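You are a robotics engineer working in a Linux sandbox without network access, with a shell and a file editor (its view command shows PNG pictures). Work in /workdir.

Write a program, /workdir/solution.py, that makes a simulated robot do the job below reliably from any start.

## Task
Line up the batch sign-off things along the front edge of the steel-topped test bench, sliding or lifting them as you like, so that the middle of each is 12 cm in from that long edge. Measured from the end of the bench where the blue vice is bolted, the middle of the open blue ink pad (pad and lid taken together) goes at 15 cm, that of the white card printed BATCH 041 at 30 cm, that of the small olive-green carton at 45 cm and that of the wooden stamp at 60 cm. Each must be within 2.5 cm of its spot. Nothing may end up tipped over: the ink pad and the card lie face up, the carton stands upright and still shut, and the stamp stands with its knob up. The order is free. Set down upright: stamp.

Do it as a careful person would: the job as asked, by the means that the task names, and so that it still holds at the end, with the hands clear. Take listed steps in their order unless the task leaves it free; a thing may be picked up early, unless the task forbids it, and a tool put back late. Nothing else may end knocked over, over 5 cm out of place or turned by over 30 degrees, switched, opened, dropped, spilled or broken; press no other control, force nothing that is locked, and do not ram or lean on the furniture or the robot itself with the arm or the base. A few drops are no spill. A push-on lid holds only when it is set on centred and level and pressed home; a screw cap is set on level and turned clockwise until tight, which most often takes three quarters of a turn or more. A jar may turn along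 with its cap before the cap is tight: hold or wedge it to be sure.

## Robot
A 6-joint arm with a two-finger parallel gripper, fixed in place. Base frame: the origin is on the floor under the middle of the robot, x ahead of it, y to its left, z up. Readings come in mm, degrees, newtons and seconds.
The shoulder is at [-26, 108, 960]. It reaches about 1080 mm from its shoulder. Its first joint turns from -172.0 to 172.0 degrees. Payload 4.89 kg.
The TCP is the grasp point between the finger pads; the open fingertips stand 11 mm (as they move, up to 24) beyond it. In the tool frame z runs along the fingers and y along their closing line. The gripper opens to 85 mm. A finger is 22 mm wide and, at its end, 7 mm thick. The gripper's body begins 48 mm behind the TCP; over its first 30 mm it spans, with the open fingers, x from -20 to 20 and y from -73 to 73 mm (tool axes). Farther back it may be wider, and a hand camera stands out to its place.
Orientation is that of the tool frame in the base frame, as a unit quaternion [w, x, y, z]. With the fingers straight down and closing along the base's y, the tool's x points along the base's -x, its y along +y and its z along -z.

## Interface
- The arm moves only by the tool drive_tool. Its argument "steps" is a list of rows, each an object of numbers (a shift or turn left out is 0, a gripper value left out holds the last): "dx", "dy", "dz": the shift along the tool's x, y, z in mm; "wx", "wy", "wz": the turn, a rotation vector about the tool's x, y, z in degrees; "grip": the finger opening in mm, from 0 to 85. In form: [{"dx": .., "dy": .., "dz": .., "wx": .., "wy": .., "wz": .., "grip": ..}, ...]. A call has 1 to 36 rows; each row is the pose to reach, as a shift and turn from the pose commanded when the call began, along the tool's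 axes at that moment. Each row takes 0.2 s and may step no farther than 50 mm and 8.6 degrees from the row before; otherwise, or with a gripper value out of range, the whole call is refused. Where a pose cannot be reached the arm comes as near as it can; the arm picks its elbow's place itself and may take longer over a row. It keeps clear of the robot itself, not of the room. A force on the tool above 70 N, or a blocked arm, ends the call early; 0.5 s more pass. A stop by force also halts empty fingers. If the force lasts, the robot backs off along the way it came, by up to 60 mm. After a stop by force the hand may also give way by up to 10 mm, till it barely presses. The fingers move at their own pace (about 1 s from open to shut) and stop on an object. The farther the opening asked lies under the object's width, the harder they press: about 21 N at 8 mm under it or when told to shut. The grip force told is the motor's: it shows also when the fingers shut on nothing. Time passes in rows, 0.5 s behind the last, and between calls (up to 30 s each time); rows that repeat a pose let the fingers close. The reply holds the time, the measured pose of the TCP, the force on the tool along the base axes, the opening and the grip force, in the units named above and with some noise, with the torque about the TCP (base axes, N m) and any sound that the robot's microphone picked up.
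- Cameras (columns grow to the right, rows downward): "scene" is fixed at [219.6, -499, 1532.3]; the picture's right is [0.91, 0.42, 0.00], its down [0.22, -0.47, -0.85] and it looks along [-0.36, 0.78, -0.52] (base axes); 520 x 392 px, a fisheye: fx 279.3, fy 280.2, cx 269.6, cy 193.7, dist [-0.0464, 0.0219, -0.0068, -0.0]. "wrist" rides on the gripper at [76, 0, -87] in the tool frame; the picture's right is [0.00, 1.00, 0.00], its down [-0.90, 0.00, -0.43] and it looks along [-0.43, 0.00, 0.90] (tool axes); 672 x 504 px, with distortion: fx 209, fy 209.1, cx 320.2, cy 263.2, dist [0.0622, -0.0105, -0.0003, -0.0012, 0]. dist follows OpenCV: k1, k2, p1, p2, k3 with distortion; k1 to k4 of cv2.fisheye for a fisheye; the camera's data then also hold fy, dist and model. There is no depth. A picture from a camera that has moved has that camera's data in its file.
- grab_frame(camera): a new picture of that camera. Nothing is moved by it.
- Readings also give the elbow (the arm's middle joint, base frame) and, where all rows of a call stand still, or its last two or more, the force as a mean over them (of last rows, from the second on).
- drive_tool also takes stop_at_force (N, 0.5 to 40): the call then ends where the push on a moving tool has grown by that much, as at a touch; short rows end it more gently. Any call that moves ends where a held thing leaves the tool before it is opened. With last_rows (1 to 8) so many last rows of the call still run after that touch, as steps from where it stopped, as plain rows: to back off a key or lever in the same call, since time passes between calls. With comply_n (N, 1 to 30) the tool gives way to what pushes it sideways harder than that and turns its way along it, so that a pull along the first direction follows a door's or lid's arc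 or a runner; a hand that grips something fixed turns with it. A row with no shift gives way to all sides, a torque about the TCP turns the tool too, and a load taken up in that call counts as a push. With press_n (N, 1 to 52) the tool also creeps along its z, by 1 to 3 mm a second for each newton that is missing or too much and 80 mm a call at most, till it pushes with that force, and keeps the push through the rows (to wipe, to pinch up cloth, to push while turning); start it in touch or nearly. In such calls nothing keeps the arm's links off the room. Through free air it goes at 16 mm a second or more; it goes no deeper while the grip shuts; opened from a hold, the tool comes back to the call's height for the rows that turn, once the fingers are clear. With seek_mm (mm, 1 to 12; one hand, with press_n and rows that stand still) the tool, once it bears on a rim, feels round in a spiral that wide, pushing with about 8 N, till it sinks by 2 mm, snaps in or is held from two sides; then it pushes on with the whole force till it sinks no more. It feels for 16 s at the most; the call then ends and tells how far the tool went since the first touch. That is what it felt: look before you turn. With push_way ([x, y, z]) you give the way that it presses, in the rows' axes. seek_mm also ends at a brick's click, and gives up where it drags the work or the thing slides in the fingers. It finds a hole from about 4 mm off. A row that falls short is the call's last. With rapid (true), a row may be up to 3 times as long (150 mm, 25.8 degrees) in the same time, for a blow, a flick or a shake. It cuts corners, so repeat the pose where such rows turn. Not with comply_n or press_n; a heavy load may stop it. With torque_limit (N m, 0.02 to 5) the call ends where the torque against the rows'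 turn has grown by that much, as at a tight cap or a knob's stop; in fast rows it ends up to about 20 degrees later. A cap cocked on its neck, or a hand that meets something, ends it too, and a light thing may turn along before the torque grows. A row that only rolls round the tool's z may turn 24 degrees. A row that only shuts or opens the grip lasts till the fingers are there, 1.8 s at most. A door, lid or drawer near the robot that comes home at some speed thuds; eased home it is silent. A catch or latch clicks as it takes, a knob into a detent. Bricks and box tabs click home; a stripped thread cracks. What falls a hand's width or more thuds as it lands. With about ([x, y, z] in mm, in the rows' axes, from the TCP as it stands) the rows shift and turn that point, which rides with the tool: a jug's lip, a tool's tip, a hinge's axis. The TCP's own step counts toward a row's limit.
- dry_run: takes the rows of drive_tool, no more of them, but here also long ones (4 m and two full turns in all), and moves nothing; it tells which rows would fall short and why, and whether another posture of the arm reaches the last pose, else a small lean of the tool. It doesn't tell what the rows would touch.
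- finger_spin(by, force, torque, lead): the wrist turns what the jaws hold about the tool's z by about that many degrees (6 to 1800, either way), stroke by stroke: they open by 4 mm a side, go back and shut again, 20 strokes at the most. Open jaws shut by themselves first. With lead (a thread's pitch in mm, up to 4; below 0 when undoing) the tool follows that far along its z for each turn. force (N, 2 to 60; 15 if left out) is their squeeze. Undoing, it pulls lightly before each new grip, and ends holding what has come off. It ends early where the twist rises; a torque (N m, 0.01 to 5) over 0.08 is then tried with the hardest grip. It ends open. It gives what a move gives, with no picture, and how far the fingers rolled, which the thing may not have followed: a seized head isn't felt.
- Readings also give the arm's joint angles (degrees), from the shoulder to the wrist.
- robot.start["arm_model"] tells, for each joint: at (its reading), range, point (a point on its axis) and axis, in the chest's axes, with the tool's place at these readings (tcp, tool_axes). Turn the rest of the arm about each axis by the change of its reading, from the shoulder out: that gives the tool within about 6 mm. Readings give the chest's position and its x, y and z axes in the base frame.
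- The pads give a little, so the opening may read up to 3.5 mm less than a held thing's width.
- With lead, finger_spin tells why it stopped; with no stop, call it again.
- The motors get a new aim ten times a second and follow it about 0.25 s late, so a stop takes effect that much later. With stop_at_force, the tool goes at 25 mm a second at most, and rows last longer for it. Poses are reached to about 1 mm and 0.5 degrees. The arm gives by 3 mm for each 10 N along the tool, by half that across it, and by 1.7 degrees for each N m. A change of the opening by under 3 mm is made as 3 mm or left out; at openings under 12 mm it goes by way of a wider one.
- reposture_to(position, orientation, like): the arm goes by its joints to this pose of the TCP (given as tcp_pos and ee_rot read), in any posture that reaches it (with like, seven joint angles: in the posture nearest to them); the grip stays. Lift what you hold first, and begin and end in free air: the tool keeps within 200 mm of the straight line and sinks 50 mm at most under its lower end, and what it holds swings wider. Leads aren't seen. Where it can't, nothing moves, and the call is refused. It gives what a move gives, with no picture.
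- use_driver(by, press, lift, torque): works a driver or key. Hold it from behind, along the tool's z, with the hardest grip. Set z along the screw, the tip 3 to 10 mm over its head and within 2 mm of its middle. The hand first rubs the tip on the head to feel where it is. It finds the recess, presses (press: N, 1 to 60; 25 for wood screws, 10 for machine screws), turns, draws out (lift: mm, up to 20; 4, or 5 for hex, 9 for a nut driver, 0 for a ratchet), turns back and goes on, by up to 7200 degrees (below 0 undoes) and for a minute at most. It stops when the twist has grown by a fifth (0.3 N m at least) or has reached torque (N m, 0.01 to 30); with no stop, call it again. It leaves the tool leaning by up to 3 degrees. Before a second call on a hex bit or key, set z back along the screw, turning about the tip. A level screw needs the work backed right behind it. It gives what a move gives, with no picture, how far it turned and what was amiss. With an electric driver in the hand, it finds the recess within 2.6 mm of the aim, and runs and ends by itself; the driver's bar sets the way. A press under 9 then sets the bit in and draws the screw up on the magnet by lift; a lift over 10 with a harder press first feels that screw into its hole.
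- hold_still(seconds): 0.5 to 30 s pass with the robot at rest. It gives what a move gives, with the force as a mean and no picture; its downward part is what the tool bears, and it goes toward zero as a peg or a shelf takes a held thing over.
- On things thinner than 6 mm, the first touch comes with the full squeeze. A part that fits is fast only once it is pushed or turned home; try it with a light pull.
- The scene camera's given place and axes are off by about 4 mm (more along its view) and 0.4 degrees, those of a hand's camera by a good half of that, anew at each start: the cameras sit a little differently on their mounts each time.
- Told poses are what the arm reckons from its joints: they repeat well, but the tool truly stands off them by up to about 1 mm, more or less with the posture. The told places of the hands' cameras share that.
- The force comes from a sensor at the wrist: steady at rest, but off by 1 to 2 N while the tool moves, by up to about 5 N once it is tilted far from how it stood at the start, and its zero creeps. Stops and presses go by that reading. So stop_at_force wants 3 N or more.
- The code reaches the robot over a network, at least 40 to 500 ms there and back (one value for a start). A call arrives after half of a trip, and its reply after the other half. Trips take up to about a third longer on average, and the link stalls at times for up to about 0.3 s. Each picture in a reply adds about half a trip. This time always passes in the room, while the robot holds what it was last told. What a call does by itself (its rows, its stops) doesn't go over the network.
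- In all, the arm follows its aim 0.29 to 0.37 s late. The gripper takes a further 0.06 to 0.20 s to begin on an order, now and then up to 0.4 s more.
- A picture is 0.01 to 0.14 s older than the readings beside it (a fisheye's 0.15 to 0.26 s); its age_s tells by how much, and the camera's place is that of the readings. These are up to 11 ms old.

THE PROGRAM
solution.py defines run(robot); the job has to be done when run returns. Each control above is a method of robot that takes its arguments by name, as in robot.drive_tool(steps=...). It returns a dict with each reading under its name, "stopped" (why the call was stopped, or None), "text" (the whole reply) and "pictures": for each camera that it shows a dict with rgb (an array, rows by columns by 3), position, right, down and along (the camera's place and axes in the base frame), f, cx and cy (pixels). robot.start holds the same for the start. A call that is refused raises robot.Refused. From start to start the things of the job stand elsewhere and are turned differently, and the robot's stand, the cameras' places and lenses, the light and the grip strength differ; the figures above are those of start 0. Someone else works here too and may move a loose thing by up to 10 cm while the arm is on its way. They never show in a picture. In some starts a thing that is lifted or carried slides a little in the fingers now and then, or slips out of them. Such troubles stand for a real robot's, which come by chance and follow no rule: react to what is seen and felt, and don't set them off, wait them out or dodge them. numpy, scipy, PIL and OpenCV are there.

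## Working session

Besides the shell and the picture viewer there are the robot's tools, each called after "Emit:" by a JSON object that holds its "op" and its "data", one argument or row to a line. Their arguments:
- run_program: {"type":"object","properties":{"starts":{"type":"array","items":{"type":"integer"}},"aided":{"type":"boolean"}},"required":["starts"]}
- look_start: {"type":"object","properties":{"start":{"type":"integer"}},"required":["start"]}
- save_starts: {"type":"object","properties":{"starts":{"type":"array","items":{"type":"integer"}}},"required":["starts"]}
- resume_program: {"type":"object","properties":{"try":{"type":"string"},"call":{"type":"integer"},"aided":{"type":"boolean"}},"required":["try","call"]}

Start 0 reads:
t: 0.0
tcp_pos: [344.6, 401.2, 1103.2]
ee_rot: [0.0, 0.001, 1.0, 0.0]
wrist_force: [0.0, 0.0, 0.0]
torque: [0.0, 0.0, 0.0]
grip_width: 85.1
gripper_force: 0.0
joint angles: [38.8, -2.2, 0.0, 98.0, 95.7, 90.0, 38.9]
elbow: [43.0, -5.1, 1385.0]
chest position: [0.1, -0.0, 960.3]
chest axes: [[1.0, 0.0002, 0.0], [-0.0002, 1.0, 0.0], [0.0, 0.0, 1.0]]
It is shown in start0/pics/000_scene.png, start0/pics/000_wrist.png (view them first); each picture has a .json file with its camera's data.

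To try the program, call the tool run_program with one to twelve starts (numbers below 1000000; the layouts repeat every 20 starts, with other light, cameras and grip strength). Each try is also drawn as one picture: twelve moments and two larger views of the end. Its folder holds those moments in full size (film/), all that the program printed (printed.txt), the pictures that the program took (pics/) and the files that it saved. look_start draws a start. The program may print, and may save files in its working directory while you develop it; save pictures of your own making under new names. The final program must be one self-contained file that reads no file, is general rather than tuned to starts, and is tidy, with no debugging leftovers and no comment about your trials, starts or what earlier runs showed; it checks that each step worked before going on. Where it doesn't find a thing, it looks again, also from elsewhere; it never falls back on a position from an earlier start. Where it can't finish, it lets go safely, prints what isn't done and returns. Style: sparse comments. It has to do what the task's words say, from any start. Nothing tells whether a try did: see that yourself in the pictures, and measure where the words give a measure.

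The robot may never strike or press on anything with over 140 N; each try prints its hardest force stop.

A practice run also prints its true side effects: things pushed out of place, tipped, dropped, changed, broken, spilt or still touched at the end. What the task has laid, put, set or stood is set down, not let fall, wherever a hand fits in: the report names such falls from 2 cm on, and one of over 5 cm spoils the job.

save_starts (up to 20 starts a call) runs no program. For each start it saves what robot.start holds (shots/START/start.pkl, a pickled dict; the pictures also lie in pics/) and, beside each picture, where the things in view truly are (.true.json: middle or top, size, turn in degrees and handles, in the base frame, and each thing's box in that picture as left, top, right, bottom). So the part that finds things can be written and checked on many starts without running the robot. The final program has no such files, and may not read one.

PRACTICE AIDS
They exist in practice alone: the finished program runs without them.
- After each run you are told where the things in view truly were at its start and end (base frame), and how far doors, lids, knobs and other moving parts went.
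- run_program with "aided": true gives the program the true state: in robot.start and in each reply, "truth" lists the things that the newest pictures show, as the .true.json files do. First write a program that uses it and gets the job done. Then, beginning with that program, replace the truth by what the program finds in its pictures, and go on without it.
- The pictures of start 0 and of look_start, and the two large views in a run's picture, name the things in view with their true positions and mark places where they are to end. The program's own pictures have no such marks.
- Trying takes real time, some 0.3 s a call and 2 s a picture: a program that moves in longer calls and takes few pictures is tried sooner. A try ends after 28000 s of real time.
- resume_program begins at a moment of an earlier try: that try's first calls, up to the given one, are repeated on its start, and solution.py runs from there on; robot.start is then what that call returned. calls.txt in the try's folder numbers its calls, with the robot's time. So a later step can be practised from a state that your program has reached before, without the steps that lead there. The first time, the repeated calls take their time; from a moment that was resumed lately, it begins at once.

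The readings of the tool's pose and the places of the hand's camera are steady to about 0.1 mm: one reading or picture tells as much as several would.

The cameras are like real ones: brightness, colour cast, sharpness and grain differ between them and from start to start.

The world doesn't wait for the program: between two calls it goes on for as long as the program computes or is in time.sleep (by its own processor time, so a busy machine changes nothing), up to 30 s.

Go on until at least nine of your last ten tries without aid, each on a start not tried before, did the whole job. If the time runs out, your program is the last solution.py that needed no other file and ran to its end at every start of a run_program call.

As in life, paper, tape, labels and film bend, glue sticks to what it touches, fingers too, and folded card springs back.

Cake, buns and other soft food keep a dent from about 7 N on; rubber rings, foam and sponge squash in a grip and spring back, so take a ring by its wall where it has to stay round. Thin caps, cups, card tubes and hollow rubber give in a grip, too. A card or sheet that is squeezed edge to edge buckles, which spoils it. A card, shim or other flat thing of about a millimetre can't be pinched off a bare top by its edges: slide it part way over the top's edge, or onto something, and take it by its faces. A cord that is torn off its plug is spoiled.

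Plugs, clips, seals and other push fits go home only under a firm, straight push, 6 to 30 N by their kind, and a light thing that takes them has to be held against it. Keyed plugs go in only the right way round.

```bash
cd /workdir; ls -laR . | head -50; cat start0/pics/*.json; nproc; free -g; python3 -V; python3 -c "import cv2, scipy, numpy; print(cv2.__version__, scipy.__version__, numpy.__version__)"; pip list 2>/dev/null
```

```text
.:
total 16
drwxr-xr-x  4 agent agent 4096 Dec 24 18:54 .
drwxr-xr-x 22 root  root  4096 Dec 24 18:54 ..
drwxr-xr-x  2 agent agent 4096 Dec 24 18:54 pics
drwxr-xr-x  3 agent agent 4096 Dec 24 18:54 start0

./pics:
total 8
drwxr-xr-x 2 agent agent 4096 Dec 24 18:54 .
drwxr-xr-x 4 agent agent 4096 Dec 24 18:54 ..

./start0:
total 12
drwxr-xr-x 3 agent agent 4096 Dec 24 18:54 .
drwxr-xr-x 4 agent agent 4096 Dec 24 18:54 ..
drwxr-xr-x 2 agent agent 4096 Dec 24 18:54 pics

./start0/pics:
total 708
drwxr-xr-x 2 agent agent   4096 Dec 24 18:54 .
drwxr-xr-x 3 agent agent   4096 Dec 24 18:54 ..
-rw-r--r-- 1 agent agent    270 Jan  1  1970 000_scene.json
-rw-r--r-- 1 agent agent 278549 Jan  1  1970 000_scene.png
-rw-r--r-- 1 agent agent    273 Jan  1  1970 000_wrist.json
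-rw-r--r-- 1 agent agent 425730 Jan  1  1970 000_wrist.png
{"position": [219.6, -499.0, 1532.3], "right": [0.9089, 0.4171, 0.0], "down": [0.2164, -0.4716, -0.8548], "along": [-0.3566, 0.7769, -0.5189], "f": 279.3, "cx": 269.6, "cy": 193.7, "fy": 280.2, "dist": [-0.0464, 0.0219, -0.0068, -0.0], "model": "fisheye", "age_s": 0.21}{"position": [269.4, 400.9, 1190.5], "right": [0.0008, 1.0, -0.0004], "down": [0.903, -0.0006, 0.4296], "along": [0.4296, -0.0007, -0.903], "f": 209.0, "cx": 320.2, "cy": 263.2, "fy": 209.1, "dist": [0.0622, -0.0105, -0.0003, -0.0012, 0], "model": "radial", "age_s": 0.024}2
               total        used        free      shared  buff/cache   available
Mem:               3           0           3           0           0           3
Swap:              0           0           0
Python 3.13.15
4.12.0 1.16.1 2.3.5
```

View /workdir/start0/pics/000_scene.png

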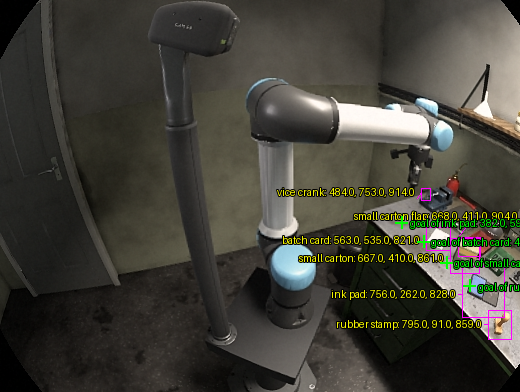

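View /workdir/start0/pics/000_wrist.png

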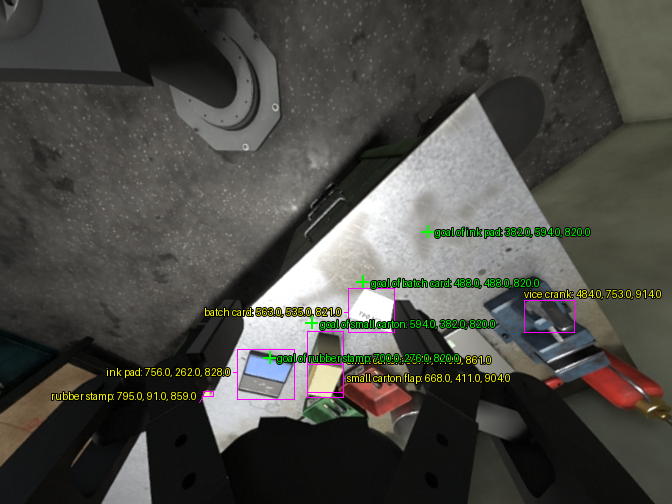

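Emit:
{"op": "save_starts", "data": {
  "starts": [0,1,2,3,4,5,6,7,8,9,10,11,12,13,14,15,16,17,18,19]
}}

```text
shots/0: start.pkl, pics/000_scene.true.json, pics/000_wrist.true.json
shots/1: start.pkl, pics/000_scene.true.json, pics/000_wrist.true.json
shots/2: start.pkl, pics/000_scene.true.json, pics/000_wrist.true.json
shots/3: start.pkl, pics/000_scene.true.json, pics/000_wrist.true.json
shots/4: start.pkl, pics/000_scene.true.json, pics/000_wrist.true.json
shots/5: start.pkl, pics/000_scene.true.json, pics/000_wrist.true.json
shots/6: start.pkl, pics/000_scene.true.json, pics/000_wrist.true.json
shots/7: start.pkl, pics/000_scene.true.json, pics/000_wrist.true.json
shots/8: start.pkl, pics/000_scene.true.json, pics/000_wrist.true.json
shots/9: start.pkl, pics/000_scene.true.json, pics/000_wrist.true.json
shots/10: start.pkl, pics/000_scene.true.json, pics/000_wrist.true.json
shots/11: start.pkl, pics/000_scene.true.json, pics/000_wrist.true.json
shots/12: start.pkl, pics/000_scene.true.json, pics/000_wrist.true.json
shots/13: start.pkl, pics/000_scene.true.json, pics/000_wrist.true.json
shots/14: start.pkl, pics/000_scene.true.json, pics/000_wrist.true.json
shots/15: start.pkl, pics/000_scene.true.json, pics/000_wrist.true.json
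shots/16: start.pkl, pics/000_scene.true.json, pics/000_wrist.true.json
shots/17: start.pkl, pics/000_scene.true.json, pics/000_wrist.true.json
shots/18: start.pkl, pics/000_scene.true.json, pics/000_wrist.true.json
shots/19: start.pkl, pics/000_scene.true.json, pics/000_wrist.true.json
```

```bash
cd /workdir; ls -R shots/0; cat shots/0/pics/*.true.json; python3 -c "
import pickle
s=pickle.load(open('shots/0/start.pkl','rb'))
for k,v in s.items():
    if k=='pictures':
        for c,p in v.items():
            print(c,{a:(b if a!='rgb' else b.shape) for a,b in p.items()})
    else: print(k,':',v)
"
```

```text
shots/0:
pics
start.pkl

shots/0/pics:
000_scene.json
000_scene.png
000_scene.true.json
000_wrist.json
000_wrist.png
000_wrist.true.json
{"time_s": 0.0, "things": [{"name": "ink pad", "centre": [756.0, 262.0, 828.0], "size": [110.0, 144.0, 16.0], "yaw": -110.0, "tilt": 0, "foot_top_z": [820.0, 836.0], "box": [462, 266, 504, 317]}, {"name": "front of the test bench", "top": [884.0, 106.0, 820.0], "size": [220.0, 1600.0], "yaw": -135.0}, {"name": "batch card", "centre": [563.0, 535.0, 821.0], "size": [127.0, 76.0, 2.0], "yaw": -115.0, "tilt": 0, "foot_top_z": [820.0, 822.0], "box": [426, 227, 450, 250]}, {"name": "small carton", "centre": [667.0, 410.0, 861.0], "size": [50.0, 90.0, 83.0], "yaw": -105.0, "tilt": 0, "foot_top_z": [820.0, 903.0], "box": [450, 238, 479, 273]}, {"name": "rubber stamp", "centre": [795.0, 91.0, 859.0], "size": [62.0, 32.0, 78.0], "yaw": -95.0, "tilt": 0, "foot_top_z": [820.0, 898.0], "handles": [[795.0, 91.0, 881.0]], "box": [488, 310, 511, 339]}, {"name": "small carton flap", "centre": [668.0, 411.0, 904.0], "moves": "turns", "axis": [-0.97, 0.26, 0.0], "pivot": [674.0, 434.0, 904.0], "now": -0.0, "shut_open": [0.0, 100.0], "box": [458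, 237, 480, 256]}, {"name": "vice crank", "centre": [484.0, 753.0, 914.0], "handles": [[470.0, 739.0, 933.0]], "moves": "turns", "axis": [0.71, 0.71, 0.0], "pivot": [502.0, 771.0, 888.0], "now": 0.0, "shut_open": [0.0, 2520.0], "box": [421, 188, 430, 200]}]}{"time_s": 0.0, "things": [{"name": "ink pad", "centre": [756.0, 262.0, 828.0], "size": [110.0, 144.0, 16.0], "yaw": -110.0, "tilt": 0, "foot_top_z": [820.0, 836.0], "box": [237, 349, 294, 399]}, {"name": "front of the test bench", "top": [884.0, 106.0, 820.0], "size": [220.0, 1600.0], "yaw": -135.0}, {"name": "batch card", "centre": [563.0, 535.0, 821.0], "size": [127.0, 76.0, 2.0], "yaw": -115.0, "tilt": 0, "foot_top_z": [820.0, 822.0], "box": [348, 288, 394, 332]}, {"name": "small carton", "centre": [667.0, 410.0, 861.0], "size": [50.0, 90.0, 83.0], "yaw": -105.0, "tilt": 0, "foot_top_z": [820.0, 903.0], "box": [307, 331, 343, 392]}, {"name": "rubber stamp", "centre": [795.0, 91.0, 859.0], "size": [62.0, 32.0, 78.0], "yaw": -95.0, "tilt": 0, "foot_top_z": [820.0, 898.0], "handles": [[795.0, 91.0, 881.0]], "box": [203, 391, 213, 396]}, {"name": "small carton flap", "centre": [668.0, 411.0, 904.0], "moves": "turns", "axis": [-0.97, 0.26, 0.0], "pivot": [674.0, 434.0, 904.0], "now": -0.0, "shut_open": [0.0, 100.0], "box": [307, 364, 343, 397]}, {"name": "vice crank", "centre": [484.0, 753.0, 914.0], "handles": [[470.0, 739.0, 933.0]], "moves": "turns", "axis": [0.71, 0.71, 0.0], "pivot": [502.0, 771.0, 888.0], "now": 0.0, "shut_open": [0.0, 2520.0], "box": [524, 300, 574, 332]}]}stopped : None
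text : t: 0.0
tcp_pos: [344.6, 401.2, 1103.2]
ee_rot: [0.0, 0.001, 1.0, 0.0]
wrist_force: [0.0, 0.0, 0.0]
torque: [0.0, 0.0, 0.0]
grip_width: 85.1
gripper_force: 0.0
joint angles: [38.8, -2.2, 0.0, 98.0, 95.7, 90.0, 38.9]
elbow: [43.0, -5.1, 1385.0]
chest position: [0.1, -0.0, 960.3]
chest axes: [[1.0, 0.0002, 0.0], [-0.0002, 1.0, 0.0], [0.0, 0.0, 1.0]]
t : 0.0
tcp_pos : [344.6, 401.2, 1103.2]
ee_rot : [0.0, 0.001, 1.0, 0.0]
wrist_force : [0.0, 0.0, 0.0]
torque : [0.0, 0.0, 0.0]
grip_width : 85.1
gripper_force : 0.0
joint angles : [38.8, -2.2, 0.0, 98.0, 95.7, 90.0, 38.9]
elbow : [43.0, -5.1, 1385.0]
chest position : [0.1, -0.0, 960.3]
chest axes : [[1.0, 0.0002, 0.0], [-0.0002, 1.0, 0.0], [0.0, 0.0, 1.0]]
scene {'position': array([ 219.6, -499. , 1532.3]), 'right': array([0.9089, 0.4171, 0.    ]), 'down': array([ 0.2164, -0.4716, -0.8548]), 'along': array([-0.3566,  0.7769, -0.5189]), 'f': 279.3, 'cx': 269.6, 'cy': 193.7, 'fy': 280.2, 'dist': array([-0.0464,  0.0219, -0.0068, -0.    ]), 'model': 'fisheye', 'age_s': 0.21, 'rgb': (392, 520, 3)}
wrist {'position': array([ 269.4,  400.9, 1190.5]), 'right': array([ 8.e-04,  1.e+00, -4.e-04]), 'down': array([ 9.030e-01, -6.000e-04,  4.296e-01]), 'along': array([ 4.296e-01, -7.000e-04, -9.030e-01]), 'f': 209.0, 'cx': 320.2, 'cy': 263.2, 'fy': 209.1, 'dist': array([ 0.0622, -0.0105, -0.0003, -0.0012,  0.    ]), 'model': 'radial', 'age_s': 0.024, 'rgb': (504, 672, 3)}
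arm_model : {'at': [38.82, -2.24, 0.0, 97.99, 95.74, 90.01, 38.88], 'range': [[-170.0, 170.0], [-95.0, 112.0], [0.0, 0.0], [2.0, 164.0], [-66.0, 273.0], [-170.0, 170.0], [-175.0, 175.0]], 'point': [[60.0, 0.0, 0.0], [-26.5, 107.5, 0.0], [-26.5, 107.5, 0.0], [42.6, -5.0, 424.7], [346.5, 239.5, 385.4], [266.9, 338.5, 385.4], [344.8, 401.1, 285.4]], 'axis': [[0.0, 0.0, 1.0], [-0.6269, 0.7791, 0.0], [0.0, 0.0, 0.0], [-0.6269, 0.7791, 0.0], [0.6269, -0.7791, 0.0], [-0.7791, -0.6269, 0.0002], [0.0, -0.0002, -1.0]], 'slides': [False, False, False, False, False, False, False], 'tcp': [344.8, 401.1, 143.3], 'tool_axes': [[-1.0, 0.0011, 0.0], [0.0011, 1.0, -0.0002], [0.0, -0.0002, -1.0]]}
```

```bash
cd /workdir; python3 -c "
import pickle, json, numpy as np
for i in range(20):
    s=pickle.load(open(f'shots/{i}/start.pkl','rb'))
    th={}
    for c in ['scene','wrist']:
        for t in json.load(open(f'shots/{i}/pics/000_{c}.true.json'))['things']:
            th.setdefault(t['name'],t).setdefault('cams',[]).append(c)
    print('---',i,s['tcp_pos'],s['ee_rot'],s['joint angles'],s['chest position'], s['arm_model']['point'][1], s['pictures']['scene']['position'])
    w=s['pictures']['wrist']; print('   wrist',w['rgb'].shape,w['f'],w['cx'],w['cy'],w['dist'], w['position'], s['pictures']['scene']['rgb'].shape, s['pictures']['scene']['f'])
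    for n,t in sorted(th.items()):
        print('   ',n,t.get('centre',t.get('top')),t.get('size'),t.get('yaw'),t['cams'])
"
```

```text
--- 0 [344.6, 401.2, 1103.2] [0.0, 0.001, 1.0, 0.0] [38.8, -2.2, 0.0, 98.0, 95.7, 90.0, 38.9] [0.1, -0.0, 960.3] [-26.5, 107.5, 0.0] [ 219.6 -499.  1532.3]
   wrist (504, 672, 3) 209.0 320.2 263.2 [ 0.0622 -0.0105 -0.0003 -0.0012  0.    ] [ 269.4  400.9 1190.5] (392, 520, 3) 279.3
    batch card [563.0, 535.0, 821.0] [127.0, 76.0, 2.0] -115.0 ['scene', 'wrist']
    front of the test bench [884.0, 106.0, 820.0] [220.0, 1600.0] -135.0 ['scene', 'wrist']
    ink pad [756.0, 262.0, 828.0] [110.0, 144.0, 16.0] -110.0 ['scene', 'wrist']
    rubber stamp [795.0, 91.0, 859.0] [62.0, 32.0, 78.0] -95.0 ['scene', 'wrist']
    small carton [667.0, 410.0, 861.0] [50.0, 90.0, 83.0] -105.0 ['scene', 'wrist']
    small carton flap [668.0, 411.0, 904.0] None None ['scene', 'wrist']
    vice crank [484.0, 753.0, 914.0] None None ['scene', 'wrist']
--- 1 [583.3, 50.7, 1024.6] [0.001, -0.001, 1.0, 0.0] [-9.3, 4.6, 0.0, 102.8, 107.5, 90.0, -9.4] [-0.0, -0.1, 960.2] [82.2, 136.2, 0.0] [ 220.7  649.  1372.6]
   wrist (504, 672, 3) 209.0 320.2 263.2 [ 0.0622 -0.0105 -0.0003 -0.0012  0.    ] [ 507.3   50.9 1111.3] (392, 520, 3) 279.3
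    batch card [588.0, 470.0, 821.0] [127.0, 76.0, 2.0] -115.0 ['scene', 'wrist']
    front of the test bench [884.0, 106.0, 820.0] [220.0, 1600.0] -135.0 ['scene', 'wrist']
    ink pad [756.0, 262.0, 828.0] [110.0, 144.0, 16.0] -110.0 ['scene', 'wrist']
    rubber stamp [817.0, 84.0, 859.0] [62.0, 32.0, 78.0] -95.0 ['scene', 'wrist']
    small carton [672.0, 375.0, 861.0] [50.0, 90.0, 83.0] -105.0 ['scene', 'wrist']
    small carton flap [672.0, 375.0, 904.0] None None ['scene', 'wrist']
--- 2 [542.3, 142.3, 1074.1] [0.0, 0.002, 1.0, 0.003] [0.8, -0.2, 0.0, 100.4, 100.2, 89.7, 1.1] [-0.0, 0.2, 959.9] [58.0, 138.0, 0.0] [ 400.8  499.6 1532.7]
   wrist (504, 672, 3) 209.0 320.2 263.2 [ 0.0622 -0.0105 -0.0003 -0.0012  0.    ] [ 467.   141.7 1161.2] (392, 520, 3) 279.3
    batch card [571.0, 612.0, 821.0] [127.0, 76.0, 2.0] -115.0 ['scene', 'wrist']
    front of the test bench [884.0, 177.0, 820.0] [220.0, 1600.0] -135.0 ['scene', 'wrist']
    ink pad [756.0, 333.0, 828.0] [110.0, 144.0, 16.0] -110.0 ['scene', 'wrist']
    rubber stamp [776.0, 134.0, 859.0] [62.0, 32.0, 78.0] -95.0 ['scene', 'wrist']
    small carton [684.0, 502.0, 861.0] [50.0, 90.0, 83.0] -105.0 ['scene', 'wrist']
    small carton flap [685.0, 503.0, 904.0] None None ['scene', 'wrist']
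--- 3 [548.0, 116.7, 1083.8] [0.0, 0.0, 1.0, 0.0] [-2.0, -0.5, 0.0, 99.2, 98.7, 90.0, -2.0] [0.2, 0.1, 960.1] [64.9, 137.9, 0.0] [ 400.9 -649.5 1372.4]
   wrist (504, 672, 3) 209.0 320.2 263.2 [ 0.0622 -0.0105 -0.0003 -0.0012  0.    ] [ 471.9  117.  1170.8] (392, 520, 3) 279.3
    batch card [625.0, 612.0, 821.0] [127.0, 76.0, 2.0] -115.0 ['scene', 'wrist']
    front of the test bench [955.0, 177.0, 820.0] [220.0, 1600.0] -135.0 ['scene', 'wrist']
    ink pad [827.0, 333.0, 828.0] [110.0, 144.0, 16.0] -110.0 ['scene', 'wrist']
    rubber stamp [788.0, 188.0, 859.0] [62.0, 32.0, 78.0] -95.0 ['scene', 'wrist']
    small carton [742.0, 446.0, 861.0] [50.0, 90.0, 83.0] -105.0 ['scene', 'wrist']
    small carton flap [743.0, 446.0, 904.0] None None ['scene', 'wrist']
--- 4 [453.4, -96.2, 1017.9] [0.0, 0.0, 1.0, -0.001] [-33.1, -12.6, 0.0, 119.7, 107.1, 90.1, -33.0] [-0.1, 0.1, 959.9] [135.3, 115.7, 0.0] [ 400.3  649.9 1372.3]
   wrist (504, 672, 3) 209.0 320.2 263.2 [ 0.0622 -0.0105 -0.0003 -0.0012  0.    ] [ 377.7  -96.3 1104.9] (392, 520, 3) 279.3
    batch card [556.0, 476.0, 821.0] [127.0, 76.0, 2.0] -115.0 ['scene', 'wrist']
    front of the test bench [884.0, 106.0, 820.0] [220.0, 1600.0] -135.0 ['scene', 'wrist']
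    ink pad [782.0, 229.0, 828.0] [110.0, 144.0, 16.0] -110.0 ['scene', 'wrist']
    rubber stamp [849.0, 91.0, 859.0] [62.0, 32.0, 78.0] -95.0 ['scene', 'wrist']
    small carton [672.0, 375.0, 861.0] [50.0, 90.0, 83.0] -105.0 ['scene', 'wrist']
--- 5 [377.2, 269.6, 1118.0] [0.0, 0.0, 1.0, 0.0] [21.6, -13.3, 0.0, 105.3, 92.0, 90.0, 21.6] [-0.0, 0.0, 959.9] [9.3, 128.4, 0.0] [  51.2  649.8 1373.2]
   wrist (504, 672, 3) 209.0 320.2 263.2 [ 0.0622 -0.0105 -0.0003 -0.0012  0.    ] [ 301.7  269.6 1205.1] (392, 520, 3) 279.3
    batch card [639.0, 556.0, 821.0] [127.0, 76.0, 2.0] -115.0 ['scene', 'wrist']
    front of the test bench [955.0, 106.0, 820.0] [220.0, 1600.0] -135.0 ['scene', 'wrist']
    ink pad [827.0, 262.0, 828.0] [110.0, 144.0, 16.0] -110.0 ['scene', 'wrist']
    rubber stamp [870.0, 111.0, 859.0] [62.0, 32.0, 78.0] -95.0 ['scene', 'wrist']
    small carton [724.0, 450.0, 861.0] [50.0, 90.0, 83.0] -105.0 ['scene', 'wrist']
    small carton flap [724.0, 450.0, 904.0] None None ['scene', 'wrist']
--- 6 [471.0, 378.7, 1014.5] [0.0, 0.0, 1.0, 0.001] [28.7, 9.5, 0.0, 98.8, 108.3, 89.9, 28.8] [0.1, -0.2, 960.1] [-6.3, 121.0, 0.0] [ 220.9 -499.7 1532.7]
   wrist (504, 672, 3) 209.0 320.2 263.2 [ 0.0622 -0.0105 -0.0003 -0.0012  0.    ] [ 395.6  378.1 1101.7] (392, 520, 3) 279.3
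    batch card [587.0, 481.0, 821.0] [127.0, 76.0, 2.0] -115.0 ['scene', 'wrist']
    front of the test bench [919.0, 142.0, 820.0] [220.0, 1600.0] -135.0 ['scene', 'wrist']
    ink pad [745.0, 231.0, 828.0] [110.0, 144.0, 16.0] -110.0 ['scene', 'wrist']
    reject tray [810.0, 569.0, 840.0] [150.0, 110.0, 40.0] -135.0 ['scene', 'wrist']
    rejected valve [799.0, 566.0, 831.0] [18.0, 18.0, 60.0] -37.0 ['scene', 'scene', 'wrist', 'wrist']
    rubber stamp [855.0, 50.0, 859.0] [62.0, 32.0, 78.0] -95.0 ['scene', 'wrist']
    small carton [635.0, 345.0, 861.0] [50.0, 90.0, 83.0] -105.0 ['scene', 'wrist']
    small carton flap [635.0, 346.0, 904.0] None None ['scene', 'wrist']
    vice crank [520.0, 789.0, 914.0] None None ['scene', 'wrist']
--- 7 [578.1, -123.7, 1117.0] [0.0, 0.0, 1.0, 0.0] [-28.0, 3.2, 0.0, 90.5, 93.7, 90.0, -28.0] [-0.0, -0.1, 960.1] [124.8, 121.8, 0.0] [ 221.   649.2 1373.2]
   wrist (504, 672, 3) 209.0 320.2 263.2 [ 0.0622 -0.0105 -0.0003 -0.0012  0.    ] [ 502.1 -123.8 1203.8] (392, 520, 3) 279.3
    batch card [578.0, 484.0, 821.0] [127.0, 76.0, 2.0] -115.0 ['scene', 'wrist']
    front of the test bench [919.0, 142.0, 820.0] [220.0, 1600.0] -135.0 ['scene', 'wrist']
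    ink pad [792.0, 297.0, 828.0] [110.0, 144.0, 16.0] -110.0 ['scene', 'wrist']
    rubber stamp [865.0, 57.0, 859.0] [62.0, 32.0, 78.0] -95.0 ['scene', 'wrist']
    small carton [707.0, 410.0, 861.0] [50.0, 90.0, 83.0] -105.0 ['scene', 'wrist']
--- 8 [296.8, 511.7, 1031.0] [0.001, 0.0, 1.0, 0.001] [51.4, 9.4, 0.0, 96.3, 105.9, 90.0, 51.3] [-0.2, 0.0, 959.9] [-47.8, 86.1, 0.0] [  50.9 -499.5 1372.2]
   wrist (504, 672, 3) 209.0 320.2 263.2 [ 0.0622 -0.0105 -0.0003 -0.0012  0.    ] [ 221.5  511.5 1117.8] (392, 520, 3) 279.3
    batch card [576.0, 492.0, 821.0] [127.0, 76.0, 2.0] -115.0 ['scene', 'wrist']
    front of the test bench [884.0, 106.0, 820.0] [220.0, 1600.0] -135.0 ['scene', 'wrist']
    ink pad [756.0, 262.0, 828.0] [110.0, 144.0, 16.0] -110.0 ['scene', 'wrist']
    rubber stamp [848.0, 135.0, 859.0] [62.0, 32.0, 78.0] -95.0 ['scene', 'wrist']
    small carton [664.0, 398.0, 861.0] [50.0, 90.0, 83.0] -105.0 ['scene', 'wrist']
    small carton flap [664.0, 399.0, 904.0] None None ['scene', 'wrist']
    vice crank [484.0, 753.0, 914.0] None None ['scene', 'wrist']
--- 9 [231.8, 493.7, 1067.8] [0.0, 0.0, 1.0, 0.0] [56.0, 2.8, 0.0, 98.2, 100.9, 90.0, 56.0] [-0.1, -0.1, 960.1] [-54.4, 77.2, 0.0] [ 400.6 -649.5 1532.6]
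   wrist (504, 672, 3) 209.0 320.2 263.2 [ 0.0622 -0.0105 -0.0003 -0.0012  0.    ] [ 155.9  493.5 1155. ] (392, 520, 3) 279.3
    batch card [593.0, 550.0, 821.0] [127.0, 76.0, 2.0] -115.0 ['scene', 'wrist']
    front of the test bench [919.0, 141.0, 820.0] [220.0, 1600.0] -135.0 ['scene', 'wrist']
    ink pad [792.0, 269.0, 828.0] [110.0, 144.0, 16.0] -110.0 ['scene', 'wrist']
    rubber stamp [873.0, 156.0, 859.0] [62.0, 32.0, 78.0] -95.0 ['scene', 'wrist']
    small carton [707.0, 410.0, 861.0] [50.0, 90.0, 83.0] -105.0 ['scene', 'wrist']
    vice crank [520.0, 788.0, 914.0] None None ['scene', 'wrist']
--- 10 [379.9, 335.2, 1069.2] [0.0, -0.001, 1.0, 0.0] [29.5, -5.6, 0.0, 106.2, 100.5, 90.0, 29.5] [0.0, -0.1, 960.1] [-8.0, 120.1, 0.0] [ 220.8 -649.6 1372.2]
   wrist (504, 672, 3) 209.0 320.2 263.2 [ 0.0622 -0.0105 -0.0003 -0.0012  0.    ] [ 303.9  335.  1156.6] (392, 520, 3) 279.3
    batch card [609.0, 535.0, 821.0] [127.0, 76.0, 2.0] -115.0 ['scene', 'wrist']
    front of the test bench [919.0, 142.0, 820.0] [220.0, 1600.0] -135.0 ['scene', 'wrist']
    ink pad [848.0, 275.0, 828.0] [110.0, 144.0, 16.0] -110.0 ['scene', 'wrist']
    rubber stamp [814.0, 130.0, 859.0] [62.0, 32.0, 78.0] -95.0 ['scene', 'wrist']
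    small carton [707.0, 410.0, 861.0] [50.0, 90.0, 83.0] -105.0 ['scene', 'wrist']
    small carton flap [707.0, 411.0, 904.0] None None ['scene', 'wrist']
--- 11 [265.0, 436.7, 1033.2] [0.001, -0.001, 1.0, 0.0] [48.7, -1.7, 0.0, 108.0, 106.3, 90.0, 48.6] [-0.1, 0.1, 960.1] [-43.7, 91.0, 0.0] [  50.6 -649.7 1532.4]
   wrist (504, 672, 3) 209.0 320.2 263.2 [ 0.0622 -0.0105 -0.0003 -0.0012  0.    ] [ 189.8  436.3 1120.2] (392, 520, 3) 279.3
    batch card [630.0, 455.0, 821.0] [127.0, 76.0, 2.0] -115.0 ['scene', 'wrist']
    ink pad [855.0, 235.0, 828.0] [110.0, 144.0, 16.0] -110.0 ['scene', 'wrist']
    rubber stamp [906.0, 79.0, 859.0] [62.0, 32.0, 78.0] -95.0 ['scene', 'wrist']
    small carton [719.0, 350.0, 861.0] [50.0, 90.0, 83.0] -105.0 ['scene', 'wrist']
--- 12 [371.5, 404.7, 1028.9] [0.0, 0.0, 1.0, 0.0] [37.2, 2.4, 0.0, 104.5, 106.9, 90.0, 37.2] [0.0, -0.1, 959.9] [-23.4, 109.9, 0.0] [ 220.6  650.3 1371.9]
   wrist (504, 672, 3) 209.0 320.2 263.2 [ 0.0622 -0.0105 -0.0003 -0.0012  0.    ] [ 295.5  404.9 1116. ] (392, 520, 3) 279.3
    batch card [582.0, 387.0, 821.0] [127.0, 76.0, 2.0] -115.0 ['scene', 'wrist']
    bench scale tare button [724.0, 597.0, 839.0] None None ['scene', 'wrist']
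    front of the test bench [919.0, 71.0, 820.0] [220.0, 1600.0] -135.0 ['scene', 'wrist']
    ink pad [792.0, 227.0, 828.0] [110.0, 144.0, 16.0] -110.0 ['scene', 'wrist']
    rubber stamp [884.0, 16.0, 859.0] [62.0, 32.0, 78.0] -95.0 ['scene', 'wrist']
    small carton [707.0, 340.0, 861.0] [50.0, 90.0, 83.0] -105.0 ['scene', 'wrist']
    small carton flap [707.0, 340.0, 904.0] None None ['scene', 'wrist']
    vice crank [520.0, 718.0, 914.0] None None ['scene', 'wrist']
--- 13 [526.4, -96.2, 1035.4] [0.0, 0.0, 1.0, 0.0] [-28.0, -2.7, 0.0, 108.5, 105.9, 90.0, -28.0] [0.1, 0.0, 959.8] [124.8, 121.9, 0.0] [ 400.5  649.1 1532.8]
   wrist (504, 672, 3) 209.0 320.2 263.2 [ 0.0622 -0.0105 -0.0003 -0.0012  0.    ] [ 450.6  -95.9 1122.2] (392, 520, 3) 279.3
    batch card [650.0, 597.0, 821.0] [127.0, 76.0, 2.0] -115.0 ['scene', 'wrist']
    front of the test bench [955.0, 177.0, 820.0] [220.0, 1600.0] -135.0 ['scene', 'wrist']
    ink pad [827.0, 333.0, 828.0] [110.0, 144.0, 16.0] -110.0 ['scene', 'wrist']
    rubber stamp [862.0, 176.0, 859.0] [62.0, 32.0, 78.0] -95.0 ['scene', 'wrist']
    small carton [758.0, 502.0, 861.0] [50.0, 90.0, 83.0] -105.0 ['scene', 'wrist']
--- 14 [211.1, 453.7, 1045.3] [0.0, 0.001, 1.0, -0.001] [55.3, -2.8, 0.0, 107.1, 104.3, 90.0, 55.4] [-0.1, -0.1, 960.0] [-53.4, 78.6, 0.0] [ 400.3  649.5 1371.9]
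   wrist (504, 672, 3) 209.0 320.2 263.2 [ 0.0622 -0.0105 -0.0003 -0.0012  0.    ] [ 135.9  453.3 1132.4] (392, 520, 3) 279.3
    batch card [590.0, 610.0, 821.0] [127.0, 76.0, 2.0] -115.0 ['scene', 'wrist']
    front of the test bench [884.0, 177.0, 820.0] [220.0, 1600.0] -135.0 ['scene', 'wrist']
    ink pad [756.0, 332.0, 828.0] [110.0, 144.0, 16.0] -110.0 ['scene', 'wrist']
    rubber stamp [823.0, 209.0, 859.0] [62.0, 32.0, 78.0] -95.0 ['scene', 'wrist']
    small carton [672.0, 445.0, 861.0] [50.0, 90.0, 83.0] -105.0 ['scene', 'wrist']
--- 15 [111.3, 444.3, 1117.6] [0.001, 0.0, 1.0, -0.001] [66.0, -8.7, 0.0, 101.7, 92.9, 90.1, 66.0] [0.1, 0.0, 960.1] [-66.1, 56.0, 0.0] [ 400.2  650.3 1532.3]
   wrist (504, 672, 3) 209.0 320.2 263.2 [ 0.0622 -0.0105 -0.0003 -0.0012  0.    ] [  35.7  444.1 1204.4] (392, 520, 3) 279.3
    batch card [566.0, 588.0, 821.0] [127.0, 76.0, 2.0] -115.0 ['scene', 'wrist']
    front of the test bench [849.0, 141.0, 820.0] [220.0, 1600.0] -135.0 ['scene', 'wrist']
    ink pad [721.0, 297.0, 828.0] [110.0, 144.0, 16.0] -110.0 ['scene', 'wrist']
    rubber stamp [805.0, 155.0, 859.0] [62.0, 32.0, 78.0] -95.0 ['scene', 'wrist']
    small carton [636.0, 483.0, 861.0] [50.0, 90.0, 83.0] -105.0 ['scene', 'wrist']
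--- 16 [529.5, -136.5, 1089.5] [0.0, 0.0, 1.0, 0.0] [-32.1, -2.4, 0.0, 100.2, 97.8, 90.0, -32.1] [-0.2, 0.0, 959.9] [133.4, 116.9, 0.0] [  51.1  650.3 1373.3]
   wrist (504, 672, 3) 209.0 320.2 263.2 [ 0.0622 -0.0105 -0.0003 -0.0012  0.    ] [ 454.  -137.  1176.6] (392, 520, 3) 279.3
    batch card [623.0, 576.0, 821.0] [127.0, 76.0, 2.0] -115.0 ['scene', 'wrist']
    front of the test bench [955.0, 177.0, 820.0] [220.0, 1600.0] -135.0 ['scene', 'wrist']
    ink pad [827.0, 333.0, 828.0] [110.0, 144.0, 16.0] -110.0 ['scene', 'wrist']
    rubber stamp [905.0, 143.0, 859.0] [62.0, 32.0, 78.0] -95.0 ['scene', 'wrist']
    small carton [742.0, 446.0, 861.0] [50.0, 90.0, 83.0] -105.0 ['scene', 'wrist']
--- 17 [563.5, 272.4, 1087.1] [0.0, 0.0, 1.0, -0.001] [14.9, 9.2, 0.0, 88.2, 97.4, 90.1, 14.9] [-0.2, 0.0, 960.0] [24.5, 133.3, 0.0] [ 400.4  649.  1372.9]
   wrist (504, 672, 3) 209.0 320.2 263.2 [ 0.0622 -0.0105 -0.0003 -0.0012  0.    ] [ 487.4  272.8 1173.8] (392, 520, 3) 279.3
    batch card [606.0, 415.0, 821.0] [127.0, 76.0, 2.0] -115.0 ['scene', 'wrist']
    bench scale tare button [724.0, 597.0, 839.0] None None ['scene', 'wrist']
    front of the test bench [919.0, 71.0, 820.0] [220.0, 1600.0] -135.0 ['scene', 'wrist']
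    ink pad [792.0, 226.0, 828.0] [110.0, 144.0, 16.0] -110.0 ['scene', 'wrist']
    pass tray [902.0, 407.0, 840.0] [150.0, 110.0, 40.0] -135.0 ['scene', 'wrist']
    passed valve [880.0, 434.0, 831.0] [18.0, 18.0, 60.0] -53.0 ['scene', 'wrist']
    reject tray [810.0, 499.0, 840.0] [150.0, 110.0, 40.0] -135.0 ['scene', 'wrist']
    rejected valve [800.0, 495.0, 831.0] [18.0, 18.0, 60.0] -37.0 ['scene', 'scene', 'wrist', 'wrist']
    rubber stamp [745.0, 91.0, 859.0] [62.0, 32.0, 78.0] -95.0 ['scene', 'wrist']
    small carton [729.0, 383.0, 861.0] [50.0, 90.0, 83.0] -105.0 ['scene', 'wrist']
    small carton flap [729.0, 383.0, 904.0] None None ['scene', 'wrist']
--- 18 [310.4, 433.3, 1039.1] [-0.001, 0.0, 1.0, -0.001] [44.4, 0.6, 0.0, 104.7, 105.2, 90.0, 44.4] [0.0, 0.2, 960.1] [-36.6, 98.6, 0.0] [  50.6 -648.9 1372.8]
   wrist (504, 672, 3) 209.0 320.2 263.2 [ 0.0622 -0.0105 -0.0003 -0.0012  0.    ] [ 234.8  433.7 1126.1] (392, 520, 3) 279.3
    batch card [621.0, 666.0, 821.0] [127.0, 76.0, 2.0] -115.0 ['scene', 'wrist']
    front of the test bench [919.0, 212.0, 820.0] [220.0, 1600.0] -135.0 ['scene', 'wrist']
    ink pad [810.0, 378.0, 828.0] [110.0, 144.0, 16.0] -110.0 ['scene', 'wrist']
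    rubber stamp [844.0, 209.0, 859.0] [62.0, 32.0, 78.0] -95.0 ['scene', 'wrist']
    small carton [701.0, 504.0, 861.0] [50.0, 90.0, 83.0] -105.0 ['scene', 'wrist']
    small carton flap [701.0, 504.0, 904.0] None None ['scene', 'wrist']
--- 19 [493.3, 159.6, 1090.0] [0.0, 0.0, 1.0, 0.0] [3.3, -6.3, 0.0, 103.7, 97.4, 90.0, 3.3] [-0.0, -0.1, 959.9] [51.9, 137.8, 0.0] [ 220.7  649.9 1532.4]
   wrist (504, 672, 3) 209.0 320.2 263.2 [ 0.0622 -0.0105 -0.0003 -0.0012  0.    ] [ 417.2  159.4 1176.8] (392, 520, 3) 279.3
    batch card [554.0, 520.0, 821.0] [127.0, 76.0, 2.0] -115.0 ['scene', 'wrist']
    front of the test bench [884.0, 106.0, 820.0] [220.0, 1600.0] -135.0 ['scene', 'wrist']
    ink pad [795.0, 265.0, 828.0] [110.0, 144.0, 16.0] -110.0 ['scene', 'wrist']
    rubber stamp [834.0, 93.0, 859.0] [62.0, 32.0, 78.0] -95.0 ['scene', 'wrist']
    small carton [672.0, 375.0, 861.0] [50.0, 90.0, 83.0] -105.0 ['scene', 'wrist']
    small carton flap [672.0, 375.0, 904.0] None None ['scene', 'wrist']
```

```bash
cd /workdir; mkdir -p view; python3 -c "
import pickle, json, numpy as np, cv2
for k in range(4):
  ims=[]
  for i in range(k*6,min(20,k*6+6)):
    s=pickle.load(open(f'shots/{i}/start.pkl','rb'))
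    im=s['pictures']['wrist']['rgb'][:,:,::-1].copy()
    im=cv2.resize(im,(672,504))
    cv2.putText(im,str(i),(5,25),0,1,(0,255,255),2)
    ims.append(im)
  while len(ims)<6: ims.append(np.zeros_like(ims[0]))
  cv2.imwrite(f'view/w{k}.png',np.vstack([np.hstack(ims[:3]),np.hstack(ims[3:])]))
ims=[]
for i in range(20):
    s=pickle.load(open(f'shots/{i}/start.pkl','rb'))
    im=s['pictures']['scene']['rgb'][:,:,::-1].copy()
    im=cv2.resize(im,(400,300))
    cv2.putText(im,str(i),(5,25),0,1,(0,255,255),2)
    ims.append(im)
cv2.imwrite('view/s.png',np.vstack([np.hstack(ims[j*5:j*5+5]) for j in range(4)]))
"
```

```text
(no output)
```

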